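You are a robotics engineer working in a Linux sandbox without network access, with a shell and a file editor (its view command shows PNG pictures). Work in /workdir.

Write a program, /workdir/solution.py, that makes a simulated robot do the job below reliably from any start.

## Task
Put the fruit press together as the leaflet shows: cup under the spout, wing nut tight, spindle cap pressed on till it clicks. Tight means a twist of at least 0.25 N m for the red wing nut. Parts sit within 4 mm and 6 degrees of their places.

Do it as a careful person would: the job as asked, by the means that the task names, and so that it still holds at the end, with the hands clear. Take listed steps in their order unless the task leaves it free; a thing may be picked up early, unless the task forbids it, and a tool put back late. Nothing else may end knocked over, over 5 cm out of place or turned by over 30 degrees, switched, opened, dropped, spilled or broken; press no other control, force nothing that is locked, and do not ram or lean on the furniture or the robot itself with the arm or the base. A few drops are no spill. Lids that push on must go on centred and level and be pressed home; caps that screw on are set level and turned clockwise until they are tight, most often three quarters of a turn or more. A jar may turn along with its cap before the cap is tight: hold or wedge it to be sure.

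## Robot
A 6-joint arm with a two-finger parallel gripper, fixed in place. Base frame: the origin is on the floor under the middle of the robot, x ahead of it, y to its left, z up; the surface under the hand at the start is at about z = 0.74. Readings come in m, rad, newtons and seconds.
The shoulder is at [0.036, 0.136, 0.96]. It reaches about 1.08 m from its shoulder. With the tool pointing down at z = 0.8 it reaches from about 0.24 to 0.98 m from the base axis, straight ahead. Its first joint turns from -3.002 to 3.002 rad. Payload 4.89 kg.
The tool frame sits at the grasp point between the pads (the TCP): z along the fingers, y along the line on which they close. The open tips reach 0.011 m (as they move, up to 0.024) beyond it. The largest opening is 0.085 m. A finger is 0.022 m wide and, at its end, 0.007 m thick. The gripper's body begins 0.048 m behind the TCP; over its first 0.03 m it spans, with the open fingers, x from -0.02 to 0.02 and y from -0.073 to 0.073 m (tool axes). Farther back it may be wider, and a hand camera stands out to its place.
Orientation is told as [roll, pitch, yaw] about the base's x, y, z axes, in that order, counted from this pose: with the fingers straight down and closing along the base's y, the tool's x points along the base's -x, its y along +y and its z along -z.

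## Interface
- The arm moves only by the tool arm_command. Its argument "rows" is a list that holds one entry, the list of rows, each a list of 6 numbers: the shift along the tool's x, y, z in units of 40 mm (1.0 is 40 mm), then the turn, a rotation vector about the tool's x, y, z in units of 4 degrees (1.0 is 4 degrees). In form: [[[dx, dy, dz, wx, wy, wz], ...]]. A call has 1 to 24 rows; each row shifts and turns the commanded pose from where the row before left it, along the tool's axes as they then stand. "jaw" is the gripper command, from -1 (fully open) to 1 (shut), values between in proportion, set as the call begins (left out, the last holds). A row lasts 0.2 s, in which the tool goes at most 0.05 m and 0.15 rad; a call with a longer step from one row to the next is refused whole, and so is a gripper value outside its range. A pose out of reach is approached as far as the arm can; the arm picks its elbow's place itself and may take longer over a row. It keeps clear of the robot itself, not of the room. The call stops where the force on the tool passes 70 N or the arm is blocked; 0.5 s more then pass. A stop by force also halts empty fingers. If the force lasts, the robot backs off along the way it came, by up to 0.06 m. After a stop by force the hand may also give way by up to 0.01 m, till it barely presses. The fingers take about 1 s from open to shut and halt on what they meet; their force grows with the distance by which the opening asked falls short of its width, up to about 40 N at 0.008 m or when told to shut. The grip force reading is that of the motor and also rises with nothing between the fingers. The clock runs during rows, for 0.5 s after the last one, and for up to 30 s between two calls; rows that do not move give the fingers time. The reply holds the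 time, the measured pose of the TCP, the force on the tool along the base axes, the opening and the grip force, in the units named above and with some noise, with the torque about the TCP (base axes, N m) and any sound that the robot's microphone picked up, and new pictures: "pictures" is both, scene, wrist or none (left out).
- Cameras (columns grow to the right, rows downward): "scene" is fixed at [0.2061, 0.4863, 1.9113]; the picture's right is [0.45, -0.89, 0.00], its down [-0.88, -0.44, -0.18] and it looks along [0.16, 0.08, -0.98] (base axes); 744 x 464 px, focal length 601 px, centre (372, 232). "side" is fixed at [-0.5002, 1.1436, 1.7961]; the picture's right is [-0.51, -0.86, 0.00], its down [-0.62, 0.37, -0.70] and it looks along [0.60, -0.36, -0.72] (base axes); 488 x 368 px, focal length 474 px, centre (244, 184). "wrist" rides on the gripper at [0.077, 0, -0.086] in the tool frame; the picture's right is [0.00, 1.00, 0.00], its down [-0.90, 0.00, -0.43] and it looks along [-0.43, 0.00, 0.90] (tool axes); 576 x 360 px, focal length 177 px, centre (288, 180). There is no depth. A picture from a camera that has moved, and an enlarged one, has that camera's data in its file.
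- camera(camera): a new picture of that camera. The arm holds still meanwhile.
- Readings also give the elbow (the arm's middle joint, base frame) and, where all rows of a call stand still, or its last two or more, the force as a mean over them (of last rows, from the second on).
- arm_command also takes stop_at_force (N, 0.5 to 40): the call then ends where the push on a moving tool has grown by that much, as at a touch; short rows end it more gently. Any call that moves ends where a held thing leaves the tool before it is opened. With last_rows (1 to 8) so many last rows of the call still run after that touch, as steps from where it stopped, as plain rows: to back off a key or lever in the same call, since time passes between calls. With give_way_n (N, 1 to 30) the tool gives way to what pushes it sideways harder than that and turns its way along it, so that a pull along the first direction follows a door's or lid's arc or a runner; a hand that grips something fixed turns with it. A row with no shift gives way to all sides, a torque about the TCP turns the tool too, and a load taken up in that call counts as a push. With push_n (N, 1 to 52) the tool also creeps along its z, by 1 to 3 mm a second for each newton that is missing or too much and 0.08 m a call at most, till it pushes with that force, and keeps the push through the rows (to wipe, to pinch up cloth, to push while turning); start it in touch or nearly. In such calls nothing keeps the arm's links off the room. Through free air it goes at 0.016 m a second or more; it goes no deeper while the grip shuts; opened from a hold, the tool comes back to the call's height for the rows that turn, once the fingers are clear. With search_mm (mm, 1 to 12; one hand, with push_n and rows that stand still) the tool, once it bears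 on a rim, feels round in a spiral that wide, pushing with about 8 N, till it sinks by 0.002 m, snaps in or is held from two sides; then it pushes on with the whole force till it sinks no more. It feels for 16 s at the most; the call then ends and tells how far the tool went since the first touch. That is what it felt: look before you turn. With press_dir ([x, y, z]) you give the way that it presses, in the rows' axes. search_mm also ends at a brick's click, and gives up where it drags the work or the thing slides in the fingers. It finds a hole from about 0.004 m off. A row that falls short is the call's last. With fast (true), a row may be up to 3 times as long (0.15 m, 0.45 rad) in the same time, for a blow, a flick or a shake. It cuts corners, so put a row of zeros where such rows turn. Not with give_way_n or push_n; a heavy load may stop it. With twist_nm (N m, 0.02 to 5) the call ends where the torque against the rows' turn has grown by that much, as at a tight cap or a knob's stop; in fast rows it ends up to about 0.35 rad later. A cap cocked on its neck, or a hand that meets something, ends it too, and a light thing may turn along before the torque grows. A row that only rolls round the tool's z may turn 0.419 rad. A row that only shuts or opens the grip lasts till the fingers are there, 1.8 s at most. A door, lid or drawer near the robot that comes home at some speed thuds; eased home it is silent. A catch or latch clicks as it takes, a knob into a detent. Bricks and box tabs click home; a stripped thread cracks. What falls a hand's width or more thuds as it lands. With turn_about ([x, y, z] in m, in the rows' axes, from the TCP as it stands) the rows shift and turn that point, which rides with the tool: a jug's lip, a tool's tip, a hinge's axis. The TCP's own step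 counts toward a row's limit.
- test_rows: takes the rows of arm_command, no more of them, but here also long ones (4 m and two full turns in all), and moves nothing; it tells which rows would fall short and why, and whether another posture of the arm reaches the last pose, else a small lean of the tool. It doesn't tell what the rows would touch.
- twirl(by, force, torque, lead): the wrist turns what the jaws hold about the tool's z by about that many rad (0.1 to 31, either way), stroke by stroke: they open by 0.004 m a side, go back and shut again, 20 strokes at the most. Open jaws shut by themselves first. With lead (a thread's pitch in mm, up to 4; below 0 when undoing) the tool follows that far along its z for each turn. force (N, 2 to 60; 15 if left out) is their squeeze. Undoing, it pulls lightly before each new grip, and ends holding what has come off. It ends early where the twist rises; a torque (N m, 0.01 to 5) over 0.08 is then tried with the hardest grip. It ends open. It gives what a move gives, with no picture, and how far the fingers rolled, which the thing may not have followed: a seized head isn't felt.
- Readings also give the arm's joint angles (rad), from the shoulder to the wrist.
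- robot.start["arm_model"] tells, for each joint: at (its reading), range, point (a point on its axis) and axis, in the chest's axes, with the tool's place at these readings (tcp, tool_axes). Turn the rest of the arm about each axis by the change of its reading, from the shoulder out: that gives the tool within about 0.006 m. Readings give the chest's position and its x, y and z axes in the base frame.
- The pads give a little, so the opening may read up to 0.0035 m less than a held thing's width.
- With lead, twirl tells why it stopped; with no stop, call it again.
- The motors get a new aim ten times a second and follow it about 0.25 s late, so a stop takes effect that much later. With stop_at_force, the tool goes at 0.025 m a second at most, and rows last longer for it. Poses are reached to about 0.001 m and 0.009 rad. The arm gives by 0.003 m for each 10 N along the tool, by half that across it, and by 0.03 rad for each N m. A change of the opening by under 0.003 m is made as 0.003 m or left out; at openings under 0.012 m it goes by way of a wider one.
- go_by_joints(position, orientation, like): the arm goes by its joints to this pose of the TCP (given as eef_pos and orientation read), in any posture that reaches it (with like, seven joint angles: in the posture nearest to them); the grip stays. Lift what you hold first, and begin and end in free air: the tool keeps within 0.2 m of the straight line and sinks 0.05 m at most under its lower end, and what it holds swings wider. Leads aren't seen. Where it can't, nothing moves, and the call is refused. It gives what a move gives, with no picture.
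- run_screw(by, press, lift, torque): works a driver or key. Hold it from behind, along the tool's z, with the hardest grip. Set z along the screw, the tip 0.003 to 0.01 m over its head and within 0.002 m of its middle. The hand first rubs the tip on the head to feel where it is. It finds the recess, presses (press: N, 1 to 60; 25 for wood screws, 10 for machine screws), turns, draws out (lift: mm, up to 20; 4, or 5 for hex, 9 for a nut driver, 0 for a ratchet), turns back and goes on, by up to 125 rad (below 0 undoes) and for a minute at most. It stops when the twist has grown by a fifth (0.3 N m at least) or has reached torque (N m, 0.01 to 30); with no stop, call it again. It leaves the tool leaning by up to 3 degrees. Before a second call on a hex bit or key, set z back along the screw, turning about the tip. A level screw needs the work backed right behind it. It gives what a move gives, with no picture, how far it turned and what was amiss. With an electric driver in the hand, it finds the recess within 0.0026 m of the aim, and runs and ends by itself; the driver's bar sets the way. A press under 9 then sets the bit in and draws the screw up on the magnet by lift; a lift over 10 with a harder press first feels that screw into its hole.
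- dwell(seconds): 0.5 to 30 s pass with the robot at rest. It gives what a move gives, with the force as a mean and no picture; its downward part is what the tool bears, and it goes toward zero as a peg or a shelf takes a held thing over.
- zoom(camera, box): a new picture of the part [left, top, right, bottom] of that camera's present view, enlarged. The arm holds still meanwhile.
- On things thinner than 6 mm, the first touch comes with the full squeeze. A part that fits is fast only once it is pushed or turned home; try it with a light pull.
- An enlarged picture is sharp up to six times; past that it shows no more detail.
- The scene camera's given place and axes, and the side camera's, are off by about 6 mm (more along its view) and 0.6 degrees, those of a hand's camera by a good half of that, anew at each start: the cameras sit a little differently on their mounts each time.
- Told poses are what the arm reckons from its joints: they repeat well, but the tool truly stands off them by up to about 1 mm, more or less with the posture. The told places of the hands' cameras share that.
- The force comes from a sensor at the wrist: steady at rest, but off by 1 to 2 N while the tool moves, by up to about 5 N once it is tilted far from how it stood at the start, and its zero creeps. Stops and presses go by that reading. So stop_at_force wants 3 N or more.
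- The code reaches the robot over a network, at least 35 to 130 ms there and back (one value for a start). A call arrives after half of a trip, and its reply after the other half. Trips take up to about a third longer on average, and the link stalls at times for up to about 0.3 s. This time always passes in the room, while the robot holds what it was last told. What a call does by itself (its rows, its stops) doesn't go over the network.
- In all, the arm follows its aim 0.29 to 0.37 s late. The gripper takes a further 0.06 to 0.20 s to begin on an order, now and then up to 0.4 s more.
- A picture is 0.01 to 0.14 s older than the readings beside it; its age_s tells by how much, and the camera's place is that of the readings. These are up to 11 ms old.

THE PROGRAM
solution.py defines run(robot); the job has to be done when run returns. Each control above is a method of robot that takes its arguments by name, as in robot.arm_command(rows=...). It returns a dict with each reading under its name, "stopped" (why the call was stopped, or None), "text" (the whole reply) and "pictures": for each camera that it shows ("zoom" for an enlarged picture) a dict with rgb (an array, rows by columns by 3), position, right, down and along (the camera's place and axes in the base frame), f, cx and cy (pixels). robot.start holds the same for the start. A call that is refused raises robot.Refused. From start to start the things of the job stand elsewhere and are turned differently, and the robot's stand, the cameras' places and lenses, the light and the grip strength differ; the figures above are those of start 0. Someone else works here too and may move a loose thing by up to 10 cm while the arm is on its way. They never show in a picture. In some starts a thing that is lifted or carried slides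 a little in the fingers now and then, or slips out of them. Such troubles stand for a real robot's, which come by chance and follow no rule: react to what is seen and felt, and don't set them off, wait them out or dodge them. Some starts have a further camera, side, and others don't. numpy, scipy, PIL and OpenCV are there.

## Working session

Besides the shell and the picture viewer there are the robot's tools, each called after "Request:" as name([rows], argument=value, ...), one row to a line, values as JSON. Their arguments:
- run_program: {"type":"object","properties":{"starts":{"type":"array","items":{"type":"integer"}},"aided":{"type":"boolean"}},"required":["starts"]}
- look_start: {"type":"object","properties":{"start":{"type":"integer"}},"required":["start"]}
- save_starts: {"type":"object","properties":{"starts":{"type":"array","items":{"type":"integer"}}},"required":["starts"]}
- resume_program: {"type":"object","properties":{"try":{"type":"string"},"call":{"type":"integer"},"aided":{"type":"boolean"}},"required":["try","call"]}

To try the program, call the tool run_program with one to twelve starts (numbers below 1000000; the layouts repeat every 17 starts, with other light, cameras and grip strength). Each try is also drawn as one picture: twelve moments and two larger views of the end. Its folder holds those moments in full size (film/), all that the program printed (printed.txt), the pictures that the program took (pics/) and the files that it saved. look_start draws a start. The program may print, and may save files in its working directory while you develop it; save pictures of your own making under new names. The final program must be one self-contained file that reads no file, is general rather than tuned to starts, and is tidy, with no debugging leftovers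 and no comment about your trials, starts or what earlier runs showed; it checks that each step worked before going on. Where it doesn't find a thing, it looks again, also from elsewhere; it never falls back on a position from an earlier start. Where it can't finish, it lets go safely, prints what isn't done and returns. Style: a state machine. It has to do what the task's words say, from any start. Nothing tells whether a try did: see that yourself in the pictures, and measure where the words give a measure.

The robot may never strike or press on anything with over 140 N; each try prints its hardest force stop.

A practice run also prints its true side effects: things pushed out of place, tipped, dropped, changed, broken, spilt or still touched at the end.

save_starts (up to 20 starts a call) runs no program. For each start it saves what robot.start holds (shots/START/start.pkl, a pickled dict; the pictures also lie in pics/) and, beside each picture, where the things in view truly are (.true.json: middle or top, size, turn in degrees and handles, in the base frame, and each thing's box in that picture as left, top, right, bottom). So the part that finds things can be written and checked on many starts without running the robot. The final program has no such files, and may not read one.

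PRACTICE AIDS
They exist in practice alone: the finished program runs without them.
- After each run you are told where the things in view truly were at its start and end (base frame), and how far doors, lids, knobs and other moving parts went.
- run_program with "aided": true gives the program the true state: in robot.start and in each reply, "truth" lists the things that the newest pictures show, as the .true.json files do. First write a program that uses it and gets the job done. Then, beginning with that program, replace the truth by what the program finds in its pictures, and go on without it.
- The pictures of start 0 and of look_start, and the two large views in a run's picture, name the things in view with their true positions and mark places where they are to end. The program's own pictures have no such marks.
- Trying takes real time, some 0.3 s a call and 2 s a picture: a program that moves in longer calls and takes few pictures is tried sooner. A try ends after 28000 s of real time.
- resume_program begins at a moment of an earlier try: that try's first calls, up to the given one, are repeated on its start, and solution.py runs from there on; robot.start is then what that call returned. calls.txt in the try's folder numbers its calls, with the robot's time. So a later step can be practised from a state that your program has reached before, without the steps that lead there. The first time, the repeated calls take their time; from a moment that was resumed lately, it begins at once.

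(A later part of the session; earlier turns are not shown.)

Request:
run_program(starts=[126,137,138,139,140,141,142,135], aided=true)

```text
start 126: the program ran to its end; ended at 287 s after 139 calls; force stops 0; side effects: none; picture: runs/028_start126/film.png
truly, at the start (base frame, m): press stand middle [0.412, 0.598, 0.845], turned 47.0 degrees; blue juice cup middle [0.468, 0.38, 0.766], turned 11.0 degrees; white juice pan middle [0.267, 0.949, 0.751], turned -154.0 degrees; hoop cage middle [0.137, 0.731, 0.773], turned -40.0 degrees; stave middle [0.68, 0.474, 0.792], turned -45.0 degrees; stave middle [0.712, 0.442, 0.792], turned -45.0 degrees; stave middle [0.744, 0.411, 0.792], turned -45.0 degrees; stave middle [0.776, 0.379, 0.792], turned -45.0 degrees; stave middle [0.808, 0.347, 0.792], turned -45.0 degrees; stave middle [0.714, 0.508, 0.792], turned -45.0 degrees; stave middle [0.746, 0.476, 0.792], turned -45.0 degrees; stave middle [0.778, 0.445, 0.792], turned -45.0 degrees; stave middle [0.81, 0.413, 0.792], turned -45.0 degrees; stave middle [0.842, 0.381, 0.792], turned -45.0 degrees; half-round pressing board middle [0.854, 0.493, 0.761], turned 109.0 degrees; pressing block middle [0.691, 0.127, 0.759], turned 36.0 degrees
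truly, at the end (base frame, m): press stand middle [0.412, 0.598, 0.845], turned 47.0 degrees; blue juice cup middle [0.472, 0.542, 0.782], turned -62.0 degrees; white juice pan middle [0.267, 0.949, 0.751], turned -154.0 degrees; hoop cage middle [0.137, 0.731, 0.773], turned -40.0 degrees; stave middle [0.68, 0.474, 0.792], turned -45.0 degrees; stave middle [0.712, 0.442, 0.792], turned -45.0 degrees; stave middle [0.744, 0.411, 0.792], turned -45.0 degrees; stave middle [0.776, 0.379, 0.792], turned -45.0 degrees; stave middle [0.808, 0.347, 0.792], turned -45.0 degrees; stave middle [0.714, 0.508, 0.792], turned -45.0 degrees; stave middle [0.746, 0.476, 0.792], turned -45.0 degrees; stave middle [0.778, 0.445, 0.792], turned -45.0 degrees; stave middle [0.81, 0.413, 0.792], turned -45.0 degrees; stave middle [0.842, 0.381, 0.792], turned -45.0 degrees; half-round pressing board middle [0.854, 0.493, 0.761], turned 109.0 degrees; pressing block middle [0.691, 0.127, 0.759], turned 36.0 degrees
Giving up: was interrupted too often.
Not fitted: pan, cage, stave 1, stave 2, stave 3, stave 4, stave 5, stave 6, stave 7, stave 8, stave 9, stave 10, board 1, board 2, block 1, block 2, plate, wing nut, cap.
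!cup 0.1/0/0 pan 333.4/159/0 cage 278.6/-15/0 board 521.3/62/0 block 595.1/-11/0 staves(10) 468.7/88/0
fitted 1 rss 353

start 137: the program ran to its end; ended at 271 s after 164 calls; force stops 3, the hardest at 70 N; side effects: none; picture: runs/028_start137/film.png
truly, at the start (base frame, m): press stand middle [0.364, 0.713, 0.845], turned 142.0 degrees; blue juice cup middle [0.391, 0.452, 0.766], turned -176.0 degrees; white juice pan middle [0.181, 0.972, 0.751], turned -166.0 degrees; hoop cage middle [-0.041, 0.833, 0.773], turned 71.0 degrees; stave middle [0.547, 0.634, 0.792], turned -55.0 degrees; stave middle [0.573, 0.597, 0.792], turned -55.0 degrees; stave middle [0.599, 0.56, 0.792], turned -55.0 degrees; stave middle [0.625, 0.524, 0.792], turned -55.0 degrees; stave middle [0.651, 0.487, 0.792], turned -55.0 degrees; stave middle [0.586, 0.662, 0.792], turned -55.0 degrees; stave middle [0.612, 0.625, 0.792], turned -55.0 degrees; stave middle [0.638, 0.588, 0.792], turned -55.0 degrees; stave middle [0.664, 0.552, 0.792], turned -55.0 degrees; stave middle [0.69, 0.515, 0.792], turned -55.0 degrees; half-round pressing board middle [0.486, 0.499, 0.761], turned -40.0 degrees; pressing block middle [0.477, 0.318, 0.759], turned -127.0 degrees
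truly, at the end (base frame, m): press stand middle [0.364, 0.713, 0.845], turned 142.0 degrees; blue juice cup middle [0.416, 0.778, 0.782], turned -155.0 degrees; white juice pan middle [0.172, 0.973, 0.751], turned -170.0 degrees; hoop cage middle [0.029, 0.834, 0.773], turned 74.0 degrees; stave middle [0.547, 0.634, 0.792], turned -55.0 degrees; stave middle [0.573, 0.597, 0.792], turned -55.0 degrees; stave middle [0.599, 0.56, 0.792], turned -55.0 degrees; stave middle [0.625, 0.524, 0.792], turned -55.0 degrees; stave middle [0.651, 0.487, 0.792], turned -55.0 degrees; stave middle [0.586, 0.662, 0.792], turned -55.0 degrees; stave middle [0.612, 0.625, 0.792], turned -55.0 degrees; stave middle [0.638, 0.588, 0.792], turned -55.0 degrees; stave middle [0.664, 0.552, 0.792], turned -55.0 degrees; stave middle [0.69, 0.515, 0.792], turned -55.0 degrees; half-round pressing board middle [0.486, 0.499, 0.761], turned -40.0 degrees; pressing block middle [0.477, 0.318, 0.759], turned -127.0 degrees
Giving up: went for the part too often.
Not fitted: pan, cage, stave 1, stave 2, stave 3, stave 4, stave 5, stave 6, stave 7, stave 8, stave 9, stave 10, board 1, board 2, block 1, block 2, plate, wing nut, cap.
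!cup 1.6/0/0 pan 329.4/48/0 cage 355.5/4/0 board 254.7/-2/0 block 389.6/-89/0 staves(10) 335.6/55/0
fitted 1 rss 354

start 138: the program ran to its end; ended at 724 s after 353 calls; force stops 0; side effects: none; picture: runs/028_start138/film.png
truly, at the start (base frame, m): press stand middle [0.422, 0.617, 0.845], turned 45.0 degrees; blue juice cup middle [0.344, 0.511, 0.766], turned 158.0 degrees; white juice pan middle [0.332, 0.842, 0.751], turned 140.0 degrees; hoop cage middle [0.046, 0.807, 0.773], turned -77.0 degrees; stave middle [0.619, 0.531, 0.792], turned -51.0 degrees; stave middle [0.648, 0.496, 0.792], turned -51.0 degrees; stave middle [0.676, 0.462, 0.792], turned -51.0 degrees; stave middle [0.705, 0.427, 0.792], turned -51.0 degrees; stave middle [0.733, 0.392, 0.792], turned -51.0 degrees; stave middle [0.657, 0.562, 0.792], turned -51.0 degrees; stave middle [0.685, 0.527, 0.792], turned -51.0 degrees; stave middle [0.714, 0.492, 0.792], turned -51.0 degrees; stave middle [0.742, 0.457, 0.792], turned -51.0 degrees; stave middle [0.77, 0.422, 0.792], turned -51.0 degrees; half-round pressing board middle [0.602, 0.41, 0.761], turned -49.0 degrees; pressing block middle [0.582, 0.277, 0.759], turned 37.0 degrees
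truly, at the end (base frame, m): press stand middle [0.422, 0.617, 0.845], turned 45.0 degrees; blue juice cup middle [0.48, 0.559, 0.782], turned 52.0 degrees; white juice pan middle [0.406, 0.633, 0.831], turned 45.0 degrees; hoop cage middle [0.394, 0.646, 0.857], turned -64.0 degrees; stave middle [0.384, 0.708, 0.868], turned 8.0 degrees; stave middle [0.422, 0.702, 0.868], turned -28.0 degrees; stave middle [0.449, 0.674, 0.868], turned 117.0 degrees; stave middle [0.455, 0.636, 0.868], turned 80.0 degrees; stave middle [0.35, 0.691, 0.868], turned 44.0 degrees; stave middle [0.338, 0.619, 0.868], turned 116.0 degrees; stave middle [0.437, 0.603, 0.868], turned 44.0 degrees; stave middle [0.332, 0.657, 0.868], turned 80.0 degrees; stave middle [0.403, 0.585, 0.868], turned 8.0 degrees; stave middle [0.365, 0.592, 0.868], turned -28.0 degrees; half-round pressing board middle [0.553, 0.476, 0.759], turned 40.0 degrees; pressing block middle [0.582, 0.277, 0.759], turned 37.0 degrees
Giving up: the board lies where the hand can't take it.
Not fitted: board 2, block 1, block 2, plate, wing nut, cap.
!cup 0.0/-0/0 pan 0.9/0/0 cage 1.8/-1/0 board 279.8/-5/119 block 427.0/-8/0 staves(10) 1.8/1/0
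fitted 14 rss 353

start 139: the program ran to its end; ended at 1354 s after 630 calls; force stops 0; side effects: none; picture: runs/028_start139/film.png
truly, at the start (base frame, m): press stand middle [0.502, 0.672, 0.845], turned -86.0 degrees; blue juice cup middle [0.464, 0.444, 0.766], turned -51.0 degrees; white juice pan middle [0.29, 0.938, 0.751], turned -40.0 degrees; hoop cage middle [0.221, 0.714, 0.773], turned 138.0 degrees; stave middle [0.679, 0.58, 0.792], turned -47.0 degrees; stave middle [0.709, 0.547, 0.792], turned -47.0 degrees; stave middle [0.74, 0.514, 0.792], turned -47.0 degrees; stave middle [0.77, 0.481, 0.792], turned -47.0 degrees; stave middle [0.801, 0.448, 0.792], turned -47.0 degrees; stave middle [0.714, 0.613, 0.792], turned -47.0 degrees; stave middle [0.744, 0.58, 0.792], turned -47.0 degrees; stave middle [0.775, 0.547, 0.792], turned -47.0 degrees; stave middle [0.805, 0.514, 0.792], turned -47.0 degrees; stave middle [0.836, 0.48, 0.792], turned -47.0 degrees; half-round pressing board middle [0.623, 0.482, 0.761], turned -60.0 degrees; pressing block middle [0.671, 0.186, 0.759], turned -117.0 degrees
truly, at the end (base frame, m): press stand middle [0.459, 0.685, 0.845], turned -99.0 degrees; blue juice cup middle [0.374, 0.699, 0.782], turned -91.0 degrees; white juice pan middle [0.483, 0.682, 0.831], turned -98.0 degrees; hoop cage middle [0.501, 0.679, 0.857], turned 118.0 degrees; stave middle [0.528, 0.734, 0.868], turned -26.0 degrees; stave middle [0.556, 0.708, 0.868], turned 118.0 degrees; stave middle [0.49, 0.74, 0.868], turned 10.0 degrees; stave middle [0.562, 0.67, 0.868], turned 82.0 degrees; stave middle [0.456, 0.722, 0.868], turned 46.0 degrees; stave middle [0.545, 0.636, 0.868], turned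 46.0 degrees; stave middle [0.44, 0.687, 0.868], turned 82.0 degrees; stave middle [0.512, 0.618, 0.868], turned 10.0 degrees; stave middle [0.446, 0.65, 0.868], turned 118.0 degrees; stave middle [0.474, 0.623, 0.868], turned -26.0 degrees; half-round pressing board middle [0.472, 0.683, 0.845], turned 82.0 degrees; pressing block middle [0.505, 0.699, 0.879], turned -99.0 degrees
The press is put together.
!cup 4.2/0/0 pan 1.3/1/0 cage 0.8/1/0 board 1.0/1/0 block 1.6/0/0 staves(10) 2.0/1/0
fitted 20 rss 355

start 140: the program ran to its end; ended at 1358 s after 636 calls; force stops 0; side effects: none; picture: runs/028_start140/film.png
truly, at the start (base frame, m): press stand middle [0.364, 0.528, 0.845], turned -43.0 degrees; blue juice cup middle [0.489, 0.326, 0.766], turned -140.0 degrees; white juice pan middle [0.257, 0.903, 0.751], turned 133.0 degrees; hoop cage middle [0.196, 0.665, 0.773], turned 26.0 degrees; stave middle [0.673, 0.527, 0.792], turned -51.0 degrees; stave middle [0.701, 0.492, 0.792], turned -51.0 degrees; stave middle [0.73, 0.457, 0.792], turned -51.0 degrees; stave middle [0.758, 0.423, 0.792], turned -51.0 degrees; stave middle [0.787, 0.388, 0.792], turned -51.0 degrees; stave middle [0.71, 0.558, 0.792], turned -51.0 degrees; stave middle [0.739, 0.523, 0.792], turned -51.0 degrees; stave middle [0.767, 0.488, 0.792], turned -51.0 degrees; stave middle [0.795, 0.453, 0.792], turned -51.0 degrees; stave middle [0.824, 0.418, 0.792], turned -51.0 degrees; half-round pressing board middle [0.598, 0.397, 0.761], turned -46.0 degrees; pressing block middle [0.692, 0.325, 0.759], turned -10.0 degrees
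truly, at the end (base frame, m): press stand middle [0.364, 0.528, 0.845], turned -43.0 degrees; blue juice cup middle [0.307, 0.467, 0.782], turned -124.0 degrees; white juice pan middle [0.381, 0.545, 0.831], turned -44.0 degrees; hoop cage middle [0.393, 0.56, 0.857], turned -8.0 degrees; stave middle [0.401, 0.621, 0.868], turned -8.0 degrees; stave middle [0.436, 0.604, 0.868], turned 136.0 degrees; stave middle [0.454, 0.57, 0.868], turned 100.0 degrees; stave middle [0.364, 0.614, 0.868], turned 28.0 degrees; stave middle [0.449, 0.532, 0.868], turned 64.0 degrees; stave middle [0.422, 0.504, 0.868], turned 28.0 degrees; stave middle [0.337, 0.586, 0.868], turned 64.0 degrees; stave middle [0.332, 0.548, 0.868], turned 100.0 degrees; stave middle [0.385, 0.498, 0.868], turned -8.0 degrees; stave middle [0.35, 0.514, 0.868], turned 136.0 degrees; half-round pressing board middle [0.373, 0.538, 0.845], turned 136.0 degrees; pressing block middle [0.407, 0.544, 0.879], turned -44.0 degrees
The press is put together.
!cup 1.5/0/0 pan 1.3/-1/0 cage 1.3/-1/0 board 0.6/-1/0 block 1.1/-1/0 staves(10) 1.8/1/0
fitted 20 rss 353

start 141: the program ran to its end; ended at 606 s after 298 calls; force stops 0; side effects: none; picture: runs/028_start141/film.png
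truly, at the start (base frame, m): press stand middle [0.44, 0.716, 0.845], turned 146.0 degrees; blue juice cup middle [0.623, 0.341, 0.766], turned -85.0 degrees; white juice pan middle [0.34, 0.971, 0.751], turned -126.0 degrees; hoop cage middle [0.17, 0.84, 0.773], turned 74.0 degrees; stave middle [0.679, 0.595, 0.792], turned -45.0 degrees; stave middle [0.711, 0.563, 0.792], turned -45.0 degrees; stave middle [0.743, 0.531, 0.792], turned -45.0 degrees; stave middle [0.775, 0.5, 0.792], turned -45.0 degrees; stave middle [0.807, 0.468, 0.792], turned -45.0 degrees; stave middle [0.713, 0.629, 0.792], turned -45.0 degrees; stave middle [0.745, 0.597, 0.792], turned -45.0 degrees; stave middle [0.777, 0.565, 0.792], turned -45.0 degrees; stave middle [0.809, 0.533, 0.792], turned -45.0 degrees; stave middle [0.841, 0.502, 0.792], turned -45.0 degrees; half-round pressing board middle [0.858, 0.356, 0.761], turned 27.0 degrees; pressing block middle [0.877, 0.607, 0.759], turned -121.0 degrees
truly, at the end (base frame, m): press stand middle [0.44, 0.716, 0.845], turned 146.0 degrees; blue juice cup middle [0.487, 0.785, 0.782], turned -60.0 degrees; white juice pan middle [0.427, 0.697, 0.831], turned 146.0 degrees; hoop cage middle [0.416, 0.681, 0.857], turned 36.0 degrees; stave middle [0.452, 0.732, 0.868], turned -36.0 degrees; stave middle [0.416, 0.744, 0.868], turned 0.0 degrees; stave middle [0.475, 0.701, 0.868], turned 108.0 degrees; stave middle [0.379, 0.732, 0.868], turned 37.0 degrees; stave middle [0.475, 0.662, 0.868], turned 72.0 degrees; stave middle [0.72, 0.475, 0.758], turned -46.0 degrees; stave middle [0.452, 0.631, 0.868], turned 36.0 degrees; stave middle [0.357, 0.701, 0.868], turned 73.0 degrees; stave middle [0.357, 0.662, 0.868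], turned 108.0 degrees; stave middle [0.415, 0.62, 0.868], turned 0.0 degrees; half-round pressing board middle [0.858, 0.356, 0.761], turned 27.0 degrees; pressing block middle [0.877, 0.607, 0.759], turned -121.0 degrees
Giving up: the stave lies where the hand can't take it.
Not fitted: stave 9, board 1, board 2, block 1, block 2, plate, wing nut, cap.
!cup 1.5/0/0 pan 0.5/0/0 cage 0.5/-2/0 board 579.6/61/0 block 464.1/-87/0 staves(10) 320.2/84/69
fitted 12 rss 358

start 142: the program ran to its end; ended at 690 s after 344 calls; force stops 0; side effects: none; picture: runs/028_start142/film.png
truly, at the start (base frame, m): press stand middle [0.476, 0.637, 0.845], turned 37.0 degrees; blue juice cup middle [0.396, 0.392, 0.766], turned -179.0 degrees; white juice pan middle [0.149, 0.958, 0.751], turned -165.0 degrees; hoop cage middle [0.053, 0.753, 0.773], turned -138.0 degrees; stave middle [0.561, 0.465, 0.792], turned -41.0 degrees; stave middle [0.595, 0.436, 0.792], turned -41.0 degrees; stave middle [0.629, 0.406, 0.792], turned -41.0 degrees; stave middle [0.662, 0.376, 0.792], turned -41.0 degrees; stave middle [0.696, 0.347, 0.792], turned -41.0 degrees; stave middle [0.593, 0.501, 0.792], turned -41.0 degrees; stave middle [0.626, 0.472, 0.792], turned -41.0 degrees; stave middle [0.66, 0.442, 0.792], turned -41.0 degrees; stave middle [0.694, 0.412, 0.792], turned -41.0 degrees; stave middle [0.728, 0.383, 0.792], turned -41.0 degrees; half-round pressing board middle [0.72, 0.487, 0.761], turned 128.0 degrees; pressing block middle [0.808, 0.34, 0.759], turned -56.0 degrees
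truly, at the end (base frame, m): press stand middle [0.476, 0.637, 0.845], turned 37.0 degrees; blue juice cup middle [0.526, 0.571, 0.782], turned -82.0 degrees; white juice pan middle [0.462, 0.655, 0.831], turned 38.0 degrees; hoop cage middle [0.45, 0.668, 0.857], turned -142.0 degrees; stave middle [0.484, 0.72, 0.868], turned -34.0 degrees; stave middle [0.447, 0.73, 0.868], turned 2.0 degrees; stave middle [0.508, 0.69, 0.868], turned 110.0 degrees; stave middle [0.412, 0.717, 0.868], turned 38.0 degrees; stave middle [0.509, 0.651, 0.868], turned 74.0 degrees; stave middle [0.39, 0.685, 0.868], turned 74.0 degrees; stave middle [0.488, 0.62, 0.868], turned 38.0 degrees; stave middle [0.392, 0.647, 0.868], turned 110.0 degrees; stave middle [0.452, 0.607, 0.868], turned 2.0 degrees; stave middle [0.416, 0.617, 0.868], turned -34.0 degrees; half-round pressing board middle [0.771, 0.499, 0.759], turned 84.0 degrees; pressing block middle [0.808, 0.34, 0.759], turned -56.0 degrees
Giving up: the board lies where the hand can't take it.
Not fitted: board 2, block 1, block 2, plate, wing nut, cap.
!cup 0.8/-0/0 pan 1.0/1/0 cage 2.6/1/0 board 401.3/47/119 block 498.2/87/0 staves(10) 3.9/1/0
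fitted 14 rss 354

start 135: the program ran to its end; ended at 1271 s after 586 calls; force stops 0; side effects: none; picture: runs/028_start135/film.png
truly, at the start (base frame, m): press stand middle [0.494, 0.693, 0.845], turned 118.0 degrees; blue juice cup middle [0.491, 0.425, 0.766], turned 68.0 degrees; white juice pan middle [0.285, 0.941, 0.751], turned 33.0 degrees; hoop cage middle [0.114, 0.809, 0.773], turned -112.0 degrees; stave middle [0.643, 0.566, 0.792], turned -30.0 degrees; stave middle [0.682, 0.544, 0.792], turned -30.0 degrees; stave middle [0.721, 0.521, 0.792], turned -30.0 degrees; stave middle [0.76, 0.499, 0.792], turned -30.0 degrees; stave middle [0.799, 0.476, 0.792], turned -30.0 degrees; stave middle [0.667, 0.608, 0.792], turned -30.0 degrees; stave middle [0.706, 0.585, 0.792], turned -30.0 degrees; stave middle [0.745, 0.563, 0.792], turned -30.0 degrees; stave middle [0.784, 0.54, 0.792], turned -30.0 degrees; stave middle [0.823, 0.518, 0.792], turned -30.0 degrees; half-round pressing board middle [0.579, 0.529, 0.761], turned -44.0 degrees; pressing block middle [0.646, 0.276, 0.759], turned 3.0 degrees
truly, at the end (base frame, m): press stand middle [0.494, 0.693, 0.845], turned 118.0 degrees; blue juice cup middle [0.567, 0.732, 0.782], turned 66.0 degrees; white juice pan middle [0.474, 0.683, 0.831], turned 118.0 degrees; hoop cage middle [0.457, 0.674, 0.857], turned -133.0 degrees; stave middle [0.484, 0.731, 0.868], turned -25.0 degrees; stave middle [0.512, 0.704, 0.868], turned 119.0 degrees; stave middle [0.446, 0.735, 0.868], turned 11.0 degrees; stave middle [0.412, 0.717, 0.868], turned 47.0 degrees; stave middle [0.396, 0.682, 0.868], turned 83.0 degrees; stave middle [0.519, 0.667, 0.868], turned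 83.0 degrees; stave middle [0.503, 0.632, 0.868], turned 47.0 degrees; stave middle [0.469, 0.614, 0.868], turned 11.0 degrees; stave middle [0.403, 0.645, 0.868], turned 119.0 degrees; stave middle [0.431, 0.618, 0.868], turned -25.0 degrees; half-round pressing board middle [0.482, 0.688, 0.845], turned -62.0 degrees; pressing block middle [0.447, 0.691, 0.879], turned -62.0 degrees
The press is put together.
!cup 0.8/0/0 pan 1.3/0/0 cage 0.7/1/0 board 1.6/-0/0 block 0.5/-0/0 staves(10) 2.4/1/0
fitted 20 rss 355
```

```bash
cd /workdir; python3 dev/sm.py '028*'; grep -n -A14 'pan CHOOSE' runs/028_start126/log.txt | cut -c1-260 | head -50
```

```text
028_start126: cup@15 -0,(0.91); pan@37 aig<recover@47>aigaig<recover@66>aig<recover@76>aig<recover@86>aig<recover@96>aig<recover@106>aig<recover@116>aig<recover@126>aig<recover@136><abandon@136> Giving up: was interrupted too often.<finish@136> !cup 0.1/0/0 pan 333.4/159/0 cage 278.6/-15/0 board 521.3/62 

028_start135: cup@15 0,(0.92); pan@37 1,(0.62); cage@61 1,(0.40); s3@79 1,(0.79); s2@99 0,(0.74); s4@120 1,(0.79); s1@140 0,(0.75); s5@160 1,(0.72); s10@180 0,(0.74); s6@200 1,(0.79); s9@221 1,(0.79); s7@241 1,(0.80); s8@263 1,(0.79); ^board@283 1,; board 1@301 aigllS51,-4,(0.65); ^board@325 1,; board 2@344 aigllS51,-3,(0.33); block 1@368 1,(0.80); block 2@390 1,(0.83); plate@412 -0,(0.80); wing nut@432 10,s*13T(0.78 0 1 -0 0 1 -74); cap@556 aigcl1,P(0.72)<finish@583> !cup 0.8/0/0 pan 1.3/0/0 cage 0.7/1/0 board 1.6/-0/0 block 0 

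028_start137: cup@15 1,(0.89); pan@37 aigc<recover@47><retrieve@48>aig<recover@56>aigaigaigaig<recover@90>aigaigaigaig<recover@124>aigaigaigaiga<abandon@161> Giving up: went for the part too often.<finish@161> !cup 1.6/0/0 pan 329.4/48/0 cage 355.5/4/0 board 254.7/-2/0  

028_start138: cup@15 -0,(0.92); pan@37 4,(0.67); cage@62 1,(0.45); s3@80 1,(0.74); s2@100 1,(0.81); s4@121 1,(0.81); s1@141 1,(0.85); s5@161 0,(0.78); s10@182 1,(0.86); s6@202 1,(0.77); s7@223 2,(0.83); s9@244 2,(0.83); s8@264 7,(0.85); ^board@284 aigc<recover@294><retrieve@295><survey@302>l1,; board 1@327 aigllS52,-3,(0.42)<abandon@351> Giving up: the board lies where the hand can't take it.<finish@351> !cup 0.0/-0/0 pan 0.9/0/0 cage 1.8/-1/0 board 279.8/-5/119 b 

028_start139: ~stand@15 aaaigD; cup@33 aigcccl-0,(0.81 -3 -1 -0 -0 -0 -0); pan@59 2,(0.55); cage@83 2,(0.35); s4@101 1,(0.67); s3@122 1,(0.74 3 1 -0 0 -0 0); s5@144 0,(0.82); s2@164 1,(0.78 3 1 -0 0 -0 -0); s6@184 1,(0.75); s1@204 2,(0.76); s7@224 1,(0.71); s10@245 25,8,10,13,10,9,13,14,7,2,(0.70); s8@283 5,(0.69); s9@304 2,(0.69 3 -0 -0 -0 -0 -0); ^board@325 1,; board 1@344 aigllS51,-4,(0.44); ^board@368 l1,; board 2@388 aigllS50,-3,(0.49); block 2@412 0,(0.80); block 1@434 1,(0.69); plate@456 0,(0.70); wing nut@476 10,s*13T(0.69 -0 -0 -1 -1 0 -108); cap@600 aigcl1,P(0.72)<finish@627> !cup 4.2/0/0 pan 1.3/1/0 cage 0.8/1/0 board 1.0/1/0 block 1. 

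028_start140: cup@15 2,(0.61); pan@37 0,(0.45); cage@62 aigccl1,(0.39); s3@82 1,(0.75); s4@104 1,(0.82); s2@126 1,(0.73); s5@147 1,(0.80); s1@167 1,(0.74); s6@187 1,(0.83); s10@207 2,(0.77); s7@227 1,(0.72); s9@248 2,(0.62); s8@268 2,(0.71); ^board@289 aigc<recover@300><retrieve@301>2,; board 1@322 aigllS51,-2,(0.38); ^board@346 1,; board 2@364 aigllS51,-3,(0.69); block 2@388 llllllllllllllll2,(0.64); block 1@442 0,(0.73); plate@464 1,(0.76); wing nut@484 10,s*13T(0.80 -1 2 1 0 3 -60); cap@607 aigcl1,P(0.64)<finish@634> !cup 1.5/0/0 pan 1.3/-1/0 cage 1.3/-1/0 board 0.6/-1/0 block 

028_start141: cup@15 -0,(0.93); pan@37 1,(0.58); cage@61 1,(0.39); s4@79 1,(0.73); s5@100 1,(0.70); s3@121 1,(0.78); s6@142 1,(0.76); s2@162 0,(0.76); s7@183 0,(0.75); s1@203 1,(0.66); s8@223 5,(0.70); s10@244 -0,(0.59); ~stave@265 -0,; stave 9@283 a<survey@293><abandon@297> Giving up: the stave lies where the hand can't take it.<finish@297> !cup 1.5/0/0 pan 0.5/0/0 cage 0.5/-2/0 board 579.6/61/0 bloc 

028_start142: cup@15 0,(0.88); pan@37 1,(0.70); cage@62 1,(0.46); s3@80 1,(0.81); s4@101 -0,(0.82); s2@122 0,(0.83); s5@143 1,(0.85); s1@163 1,(0.82); s6@183 0,(0.88); s10@203 0,(0.92); s7@224 0,(0.85); s9@245 0,(0.85); s8@266 1,(0.82); ^board@286 1,; board 1@305 aigllS50,-3,(0.52); ^board@329 aigc<recover@339><retrieve@340><abandon@342> Giving up: the board lies where the hand can't take it.<finish@342> !cup 0.8/-0/0 pan 1.0/1/0 cage 2.6/1/0 board 401.3/47/119 bl 

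23:pan CHOOSE #37-37 cpu0.4 pitch -0 tip [-75.9   0.    6.5] roll -2.5/1.5
24-   #38 t109.0 jaw=0.47 z113.8 F [0.2, -0.7, 0.5] M [0.09, 0.0, 0.0] w22.4/0N 
25-pan APPROACH #37-41 cpu0.3 pan:0.71 dpan[-0.6 -0.2 0.0 | 0.0 -0.0 1.3] Tstand(0.4 0.2 -0.1 1 t0) Tpan(-0.0 0.8 -0.0 1 t0)
26-pan AIM #41-43 cpu0.2 pan:0.61 dpan[0.1 -0.3 0.0 | 0.0 -0.0 -0.5] Tstand(0.4 0.2 -0.1 1 t0) Tpan(0.2 1.1 -0.0 1 t0)
27-   #45 t125.2 stop_at_force=4.00 z41.8 F [-0.4, -0.3, 0.3] M [0.02, -0.07, -0.04] w22.4/0N the forearm leant on something, up to 45 N hardest press of base, trunk or arm so far: 45 N 
28-   #46 t126.2 jaw=0.47 z41.8 F [-0.2, -0.4, 0.7] M [0.02, -0.06, -0.04] w22.4/0N the forearm leant on something, up to 45 N hardest press of base, trunk or arm so far: 45 N 
29-   #47 t127.8 z61.1 F [0.0, 0.0, 0.5] M [-0.04, -0.04, -0.02] w22.4/0N the forearm leant on something, up to 44 N hardest press of base, trunk or arm so far: 45 N 
30-pan GRASP #43-47 cpu0.0
31-   #48 t132.4 z300.3 F [-0.3, -0.1, 0.5] M [-0.01, -0.06, -0.02] w22.4/0N hardest press of base, trunk or arm so far: 45 N 
32-pan RECOVER #47-48 cpu0.0
33:pan CHOOSE #48-48 cpu0.4 pitch -0 tip [-75.9   0.    6.5] roll -2.5/-2.5
34-   #49 t133.8 jaw=0.47 z300.4 F [0.0, -0.1, 0.5] M [-0.01, -0.03, -0.01] w22.4/0N hardest press of base, trunk or arm so far: 45 N 
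35-   #50 t135.6 z254.6 F [-0.3, -0.5, 1.1] M [0.05, -0.11, -0.03] w22.4/0N hardest press of base, trunk or arm so far: 45 N 
36-pan APPROACH #48-51 cpu0.2 pan:0.68 dpan[0.0 0.3 0.0 | 0.0 -0.0 0.5] Tstand(0.4 0.2 -0.1 1 t0) Tpan(-0.1 0.9 -0.0 1 t0)
37-   #52 t138.0 z72.8 F [-0.1, -0.4, 0.5] M [0.02, -0.05, -0.02] w22.4/0N hardest press of base, trunk or arm so far: 45 N 
38-pan AIM #51-53 cpu0.2 pan:0.63 dpan[-0.1 -0.3 0.0 | 0.0 -0.0 -0.4] Tstand(0.4 0.2 -0.1 1 t0) Tpan(0.3 1.0 0.0 1 t0)
39-   #54 t139.7 z51.1 F [0.1, -0.2, 1.0] M [-0.04, -0.03, -0.01] w22.4/0N hardest press of base, trunk or arm so far: 45 N 
40-   #55 t141.6 stop_at_force=4.00 z41.3 F [0.5, -0.1, 0.6] M [0.0, 0.02, -0.01] w22.4/0N the forearm leant on something, up to 32 N hardest press of base, trunk or arm so far: 45 N stopped in row 4: touch STOP
41-   #56 t142.6 jaw=0.47 z41.3 F [0.4, -0.4, 0.5] M [0.05, 0.01, -0.01] w22.4/0N the forearm leant on something, up to 6 N hardest press of base, trunk or arm so far: 45 N 
42-   #57 t144.3 z72.8 F [-0.2, -0.1, 0.3] M [0.0, -0.05, -0.02] w22.4/0N hardest press of base, trunk or arm so far: 45 N 
43-pan GRASP #53-57 cpu0.0
44-   #58 t145.3 jaw=0.47 z72.5 F [0.0, -0.3, 0.2] M [0.02, -0.02, -0.02] w22.4/0N hardest press of base, trunk or arm so far: 45 N 
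45-   #59 t147.7 z254.3 F [0.2, 0.1, 0.7] M [-0.07, 0.0, 0.0] w22.4/0N hardest press of base, trunk or arm so far: 45 N 
46-pan APPROACH #57-60 cpu0.1 pan:0.68 dpan[-0.2 0.4 0.0 | 0.0 -0.0 0.3] Tstand(0.4 0.2 -0.1 1 t0) Tpan(-0.0 0.6 0.0 1 t0)
47-   #61 t149.9 z72.9 F [-0.1, -0.4, 1.1] M [0.03, -0.05, -0.02] w22.4/0N hardest press of base, trunk or arm so far: 45 N 
--
56:pan CHOOSE #67-67 cpu0.4 pitch -0 tip [-75.9   0.    6.5] roll -2.5/-2.5
57-   #68 t162.6 jaw=0.47 z298.8 F [0.3, 0.2, 0.4] M [-0.04, 0.0, -0.02] w22.4/0N hardest press of base, trunk or arm so far: 46 N 
58-   #69 t164.4 z254.0 F [-0.1, -0.4, 1.0] M [0.01, -0.06, -0.03] w22.4/0N hardest press of base, trunk or arm so far: 46 N 
59-pan APPROACH #67-70 cpu0.2 pan:0.72 dpan[0.1 -0.0 0.0 | 0.0 -0.0 0.4] Tstand(0.4 0.2 -0.1 1 t0) Tpan(0.1 0.9 0.0 1 t0)
60-   #71 t166.8 z72.0 F [0.2, 0.5, 1.0] M [-0.12, -0.02, 0.0] w22.4/0N hardest press of base, trunk or arm so far: 46 N 
61-pan AIM #70-72 cpu0.2 pan:0.61 dpan[-0.1 -0.1 0.0 | 0.0 -0.0 -0.4] Tstand(0.4 0.2 -0.1 1 t0) Tpan(0.3 0.9 0.0 1 t0)
62-   #73 t168.5 z52.2 F [0.6, -0.5, 1.4] M [0.02, 0.04, 0.0] w22.4/0N hardest press of base, trunk or arm so far: 46 N 
63-   #74 t171.1 stop_at_force=4.00 z42.3 F [-0.2, -0.3, 1.1] M [0.0, -0.06, -0.04] w22.4/0N the forearm leant on something, up to 50 N hardest press of base, trunk or arm so far: 46 N 
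64-   #75 t172.0 jaw=0.47 z42.3 F [-0.2, -0.5, 1.2] M [0.01, -0.07, -0.04] w22.4/0N the forearm leant on something, up to 43 N hardest press of base, trunk or arm so far: 46 N 
65-   #76 t173.7 z60.6 F [1.0, -0.2, 0.5] M [-0.01, 0.11, 0.01] w22.4/0N the forearm leant on something, up to 43 N hardest press of base, trunk or arm so far: 46 N 
66-pan GRASP #72-76 cpu0.0
67-   #77 t178.3 z299.4 F [0.2, -0.1, 1.2] M [-0.04, -0.03, -0.01] w22.4/0N hardest press of base, trunk or arm so far: 46 N 
68-pan RECOVER #76-77 cpu0.0
69:pan CHOOSE #77-77 cpu0.2 pitch -0 tip [-75.9   0.    6.5] roll -2.5/-2.5
70-   #78 t179.5 jaw=0.47 z299.4 F [-0.1, -0.4, 1.4] M [-0.01, -0.06, -0.03] w22.4/0N hardest press of base, trunk or arm so far: 46 N 
71-   #79 t181.3 z254.6 F [0.0, -0.1, 1.2] M [-0.05, -0.03, -0.01] w22.4/0N hardest press of base, trunk or arm so far: 46 N 
72-pan APPROACH #77-80 cpu0.2 pan:0.70 dpan[-0.1 -0.1 0.0 | 0.0 -0.0 0.5] Tstand(0.4 0.2 -0.1 1 t0) Tpan(0.4 0.9 0.0 1 t0)
73-   #81 t183.6 z71.6 F [0.1, 0.0, 1.1] M [-0.07, -0.04, -0.02] w22.4/0N hardest press of base, trunk or arm so far: 46 N 
74-pan AIM #80-82 cpu0.2 pan:0.60 dpan[0.2 0.3 0.0 | 0.0 -0.0 -0.5] Tstand(0.4 0.2 -0.1 1 t0) Tpan(0.0 0.9 0.0 1 t0)
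75-   #83 t185.3 z51.5 F [0.4, 0.0, 1.4] M [-0.06, 0.01, 0.02] w22.4/0N hardest press of base, trunk or arm so far: 46 N 
76-   #84 t187.8 stop_at_force=4.00 z43.0 F [0.1, -0.7, 0.9] M [0.04, -0.04, -0.03] w22.4/0N the forearm leant on something, up to 47 N hardest press of base, trunk or arm so far: 47 N 
77-   #85 t188.8 jaw=0.47 z43.0 F [0.2, -0.6, 1.0] M [0.03, -0.03, -0.02] w22.4/0N the forearm leant on something, up to 46 N hardest press of base, trunk or arm so far: 47 N 
78-   #86 t190.2 z60.1 F [0.0, -0.1, 0.6] M [0.0, -0.04, 0.0] w22.4/0N the forearm leant on something, up to 48 N hardest press of base, trunk or arm so far: 48 N 
79-pan GRASP #82-86 cpu0.0
```

```bash
cd /workdir; grep -n -A70 'pan CHOOSE' runs/028_start137/log.txt | cut -c1-230 | head -64
```

```text
23:pan CHOOSE #37-37 cpu0.3 pitch -0 tip [-44.61  61.4    6.5 ] roll -1.1/0.1
24-   #38 t104.0 jaw=0.47 z113.2 F [0.4, 0.3, -0.6] M [-0.04, 0.06, -0.01] w22.7/0N 
25-pan APPROACH #37-40 cpu0.4 pan:0.57 wing nut:0.53 cap:0.52 dpan[-2.1 0.9 0.0 | -0.0 -0.0 0.3] dwing nut[-1.8 -1.7 -0.0 | -0.0 0.0 0.1] dcap[-0.3 -1.5 -0.0 | 0.0 -0.0 0.0] Tstand(-0.1 -0.2 -0.1 0 t0) Tpan(-0.7 1.1 -0.0 0 t0)
26-pan AIM #40-42 cpu0.2 pan:0.47 dpan[-0.2 -0.1 0.0 | -0.0 -0.0 0.0] Tstand(-0.1 -0.2 -0.1 0 t0) Tpan(-0.5 0.9 -0.0 0 t0)
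27-   #44 t114.4 stop_at_force=4.00 z30.1 F [-0.6, 0.0, 0.4] M [-0.01, -0.08, -0.03] w22.7/0N 
28-   #45 t115.9 jaw=1.00 z30.0 F [-0.4, 1.2, 0.4] M [-0.21, 0.06, -0.01] w3.2/26N 
29-pan GRASP #42-46 cpu0.0
30-   #47 t118.9 z218.3 F [0.1, 0.4, 0.9] M [-0.06, 0.02, -0.03] w0.0/24N stopped in row 5: the held thing left the tool; the commanded pose is now the measured one STOP
31-pan CARRY #46-47 cpu0.1
32-pan RECOVER #47-48 cpu0.0
33-pan RETRIEVE #48-50 cpu1.3 pan:0.47,0.40,0.40,0.39 Tstand(-0.1 -0.2 -0.1 0 t0) Tpan(-1.0 0.5 0.0 1 t0)
34:pan CHOOSE #50-50 cpu0.2 pitch -0 tip [-44.61  61.4    6.5 ] roll -1.0/-0.0
35-   #51 t126.8 jaw=0.47 z339.0 F [0.1, 0.7, -0.3] M [-0.09, 0.02, -0.01] w22.7/0N 
36-pan APPROACH #50-53 cpu0.4 pan:0.55 cap:0.52,0.48,0.48,0.35 dcap[-0.1 -0.0 -0.0 | 0.0 -0.0 -0.0] dpan[0.3 -0.2 0.0 | -0.0 -0.0 -0.4] Tstand(-0.1 -0.2 -0.1 0 t0) Tpan(-0.9 0.9 0.0 0 t0)
37-pan AIM #53-55 cpu0.2 pan:0.45 dpan[0.1 0.1 0.0 | -0.0 -0.0 -0.6] Tstand(-0.1 -0.2 -0.1 0 t0) Tpan(-1.0 0.9 0.0 -0 t0)
38-   #56 t134.2 z58.3 F [-0.3, 0.8, 0.6] M [-0.15, -0.03, -0.05] w22.7/0N stops so far: 1, the hardest at 70 N stopped in row 3: the force on the tool passed its limit at 70 N (the readings are from after the stop); the commanded
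39-pan GRASP #55-56 cpu0.0
40-   #57 t139.2 z301.3 F [-0.3, 0.7, 0.1] M [-0.09, -0.04, -0.04] w22.7/0N stops so far: 1, the hardest at 70 N 
41-pan RECOVER #56-57 cpu0.0
42:pan CHOOSE #57-57 cpu0.3 pitch -0 tip [-44.61  61.4    6.5 ] roll -1.0/-1.0
43-   #58 t140.4 jaw=0.47 z301.2 F [-0.3, 0.7, -0.1] M [-0.09, -0.04, -0.05] w22.7/0N stops so far: 1, the hardest at 70 N 
44-   #59 t142.1 z255.9 F [-0.5, 0.5, 0.4] M [-0.08, -0.07, -0.05] w22.7/0N stops so far: 1, the hardest at 70 N 
45-pan APPROACH #57-60 cpu0.3 pan:0.53 cap:0.48,0.48,0.48,0.21 dcap[0.9 0.1 -0.0 | -0.0 -0.0 -0.0] dpan[-0.0 -0.5 0.0 | -0.0 -0.0 0.3] Tstand(-0.1 -0.2 -0.1 0 t0) Tpan(-0.5 1.0 0.0 -0 t0)
46-   #61 t144.3 z72.3 F [-0.1, 0.5, 0.5] M [-0.08, 0.0, -0.03] w22.7/0N stops so far: 1, the hardest at 70 N 
47-pan AIM #60-62 cpu0.1 pan:0.48 dpan[-0.0 0.3 0.0 | -0.0 -0.0 -0.2] Tstand(-0.1 -0.2 -0.1 0 t0) Tpan(-0.9 0.9 0.0 -0 t0)
48-   #63 t145.7 z57.9 F [-0.4, -2.4, 11.6] M [-0.25, 0.22, 0.01] w22.7/0N stops so far: 1, the hardest at 70 N 
49-   #64 t146.7 stop_at_force=4.00 z58.0 F [0.5, 0.4, 3.6] M [-0.17, 0.03, -0.02] w22.7/0N stops so far: 1, the hardest at 70 N stopped in row 1: touch STOP
50-   #65 t147.8 jaw=0.47 z58.4 F [0.4, 0.5, 3.2] M [-0.17, 0.01, -0.02] w22.7/0N stops so far: 1, the hardest at 70 N 
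51-   #66 t148.8 z71.7 F [0.0, 0.8, -0.1] M [-0.1, -0.05, -0.04] w22.7/0N stops so far: 1, the hardest at 70 N 
52-pan GRASP #62-66 cpu0.0
53-   #67 t149.7 jaw=0.47 z71.7 F [0.0, 0.7, -0.1] M [-0.09, -0.04, -0.04] w22.7/0N stops so far: 1, the hardest at 70 N 
54-   #68 t152.0 z253.4 F [-0.6, 0.4, 0.3] M [-0.06, -0.08, -0.04] w22.7/0N stops so far: 1, the hardest at 70 N 
55-pan APPROACH #66-69 cpu0.2 pan:0.54 cap:0.53 dcap[-0.3 -0.3 -0.0 | -0.0 -0.0 0.0] dpan[0.1 0.1 0.0 | 0.0 -0.0 0.3] Tstand(-0.1 -0.2 -0.1 0 t0) Tpan(-0.9 0.9 0.0 -0 t0)
56-   #70 t154.1 z72.0 F [-0.6, 0.8, 0.5] M [-0.12, -0.08, -0.04] w22.7/0N stops so far: 1, the hardest at 70 N 
57-pan AIM #69-71 cpu0.2 pan:0.52 dpan[-0.3 -0.1 0.0 | -0.0 -0.0 -0.2] Tstand(-0.1 -0.2 -0.1 0 t0) Tpan(-0.8 0.7 0.0 -0 t0)
58-   #72 t155.5 z57.6 F [-0.7, -0.6, 9.9] M [-0.21, 0.19, -0.03] w22.7/0N stops so far: 1, the hardest at 70 N 
59-   #73 t156.6 stop_at_force=4.00 z57.8 F [0.2, 1.1, 1.1] M [-0.1, 0.0, -0.03] w22.7/0N stops so far: 1, the hardest at 70 N stopped in row 1: touch STOP
60-   #74 t157.4 jaw=0.47 z58.1 F [-0.3, 1.5, 2.9] M [-0.17, 0.0, -0.06] w22.7/0N stops so far: 1, the hardest at 70 N 
61-   #75 t158.5 z71.4 F [-0.1, 0.8, 0.1] M [-0.1, -0.03, -0.05] w22.7/0N stops so far: 1, the hardest at 70 N 
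62-pan GRASP #71-75 cpu0.0
63-   #76 t159.4 jaw=0.47 z71.4 F [-0.2, 0.5, -0.1] M [-0.06, -0.04, -0.04] w22.7/0N stops so far: 1, the hardest at 70 N 
64-   #77 t161.6 z253.6 F [-0.2, 0.1, 0.0] M [-0.01, -0.04, -0.02] w22.7/0N stops so far: 1, the hardest at 70 N 
65-pan APPROACH #75-78 cpu0.3 pan:0.56 cap:0.57 dcap[-0.0 0.1 -0.0 | -0.0 -0.0 0.0] dpan[-0.1 0.3 0.0 | -0.0 -0.0 -0.1] Tstand(-0.1 -0.2 -0.1 0 t0) Tpan(-1.1 0.6 0.0 -0 t0)
66-   #79 t163.8 z72.5 F [-0.6, 0.3, 0.5] M [-0.04, -0.08, -0.04] w22.7/0N stops so far: 1, the hardest at 70 N 
67-pan AIM #78-80 cpu0.2 pan:0.49 dpan[0.3 -0.2 0.0 | -0.0 -0.0 -0.1] Tstand(-0.1 -0.2 -0.1 0 t0) Tpan(-0.9 0.9 0.0 -0 t0)
68-   #81 t165.3 z57.9 F [-1.1, -2.6, 12.9] M [-0.19, 0.2, 0.0] w22.7/0N stops so far: 1, the hardest at 70 N 
69-   #82 t166.3 stop_at_force=4.00 z57.7 F [0.0, 1.1, 2.4] M [-0.11, 0.02, -0.04] w22.7/0N stops so far: 1, the hardest at 70 N stopped in row 1: touch STOP
70-   #83 t167.2 jaw=0.47 z58.2 F [-0.2, 1.0, 2.7] M [-0.08, 0.01, -0.05] w22.7/0N stops so far: 1, the hardest at 70 N 
71-   #84 t168.4 z72.2 F [0.1, 0.5, -0.2] M [-0.06, 0.01, -0.03] w22.7/0N stops so far: 1, the hardest at 70 N 
72-pan GRASP #80-84 cpu0.0
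73-   #85 t169.3 jaw=0.47 z72.1 F [0.2, 0.5, 0.0] M [-0.07, 0.02, -0.04] w22.7/0N stops so far: 1, the hardest at 70 N 
74-   #86 t171.7 z254.2 F [0.1, 1.4, 0.8] M [-0.21, 0.02, -0.04] w22.7/0N stops so far: 1, the hardest at 70 N 
75-pan APPROACH #84-87 cpu0.2 pan:0.51 cap:0.56 dcap[0.2 -0.0 -0.0 | 0.0 -0.0 -0.0] dpan[0.0 -0.3 0.0 | 0.0 -0.0 0.7] Tstand(-0.1 -0.2 -0.1 0 t0) Tpan(-0.6 0.9 0.0 0 t0)
76-   #88 t173.8 z72.3 F [-0.4, 0.0, 1.1] M [-0.03, -0.03, -0.02] w22.7/0N stops so far: 1, the hardest at 70 N 
77-pan AIM #87-89 cpu0.2 pan:0.46 dpan[0.1 0.1 0.0 | -0.0 -0.0 -0.6] Tstand(-0.1 -0.2 -0.1 0 t0) Tpan(-0.7 1.1 0.0 -0 t0)
78-   #90 t175.3 z57.7 F [0.0, 0.2, 0.5] M [-0.04, -0.01, -0.01] w22.7/0N stops so far: 2, the hardest at 70 N stopped in row 3: the force on the tool passed its limit at 70 N (the readings are from after the stop); the commanded 
79-pan GRASP #89-90 cpu0.0
80-   #91 t180.4 z300.0 F [-0.2, 0.3, 0.2] M [-0.05, -0.01, -0.04] w22.7/0N stops so far: 2, the hardest at 70 N 
81-pan RECOVER #90-91 cpu0.0
82:pan CHOOSE #91-91 cpu0.2 pitch -0 tip [-44.61  61.4    6.5 ] roll -1.0/-1.0
83-   #92 t181.4 jaw=0.47 z299.9 F [-0.5, 0.6, 0.0] M [-0.08, -0.07, -0.06] w22.7/0N stops so far: 2, the hardest at 70 N 
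84-   #93 t183.1 z254.4 F [0.0, 0.3, 0.7] M [-0.07, 0.01, -0.04] w22.7/0N stops so far: 2, the hardest at 70 N 
85-pan APPROACH #91-94 cpu0.3 pan:0.58 cap:0.50 dcap[-0.2 0.2 -0.0 | -0.0 -0.0 0.0] dpan[0.0 0.7 0.0 | -0.0 -0.0 0.4] Tstand(-0.1 -0.2 -0.1 0 t0) Tpan(-1.3 1.0 0.0 0 t0)
86-   #95 t185.3 z72.8 F [-0.1, 0.5, 0.6] M [-0.08, 0.0, -0.03] w22.7/0N stops so far: 2, the hardest at 70 N 
```

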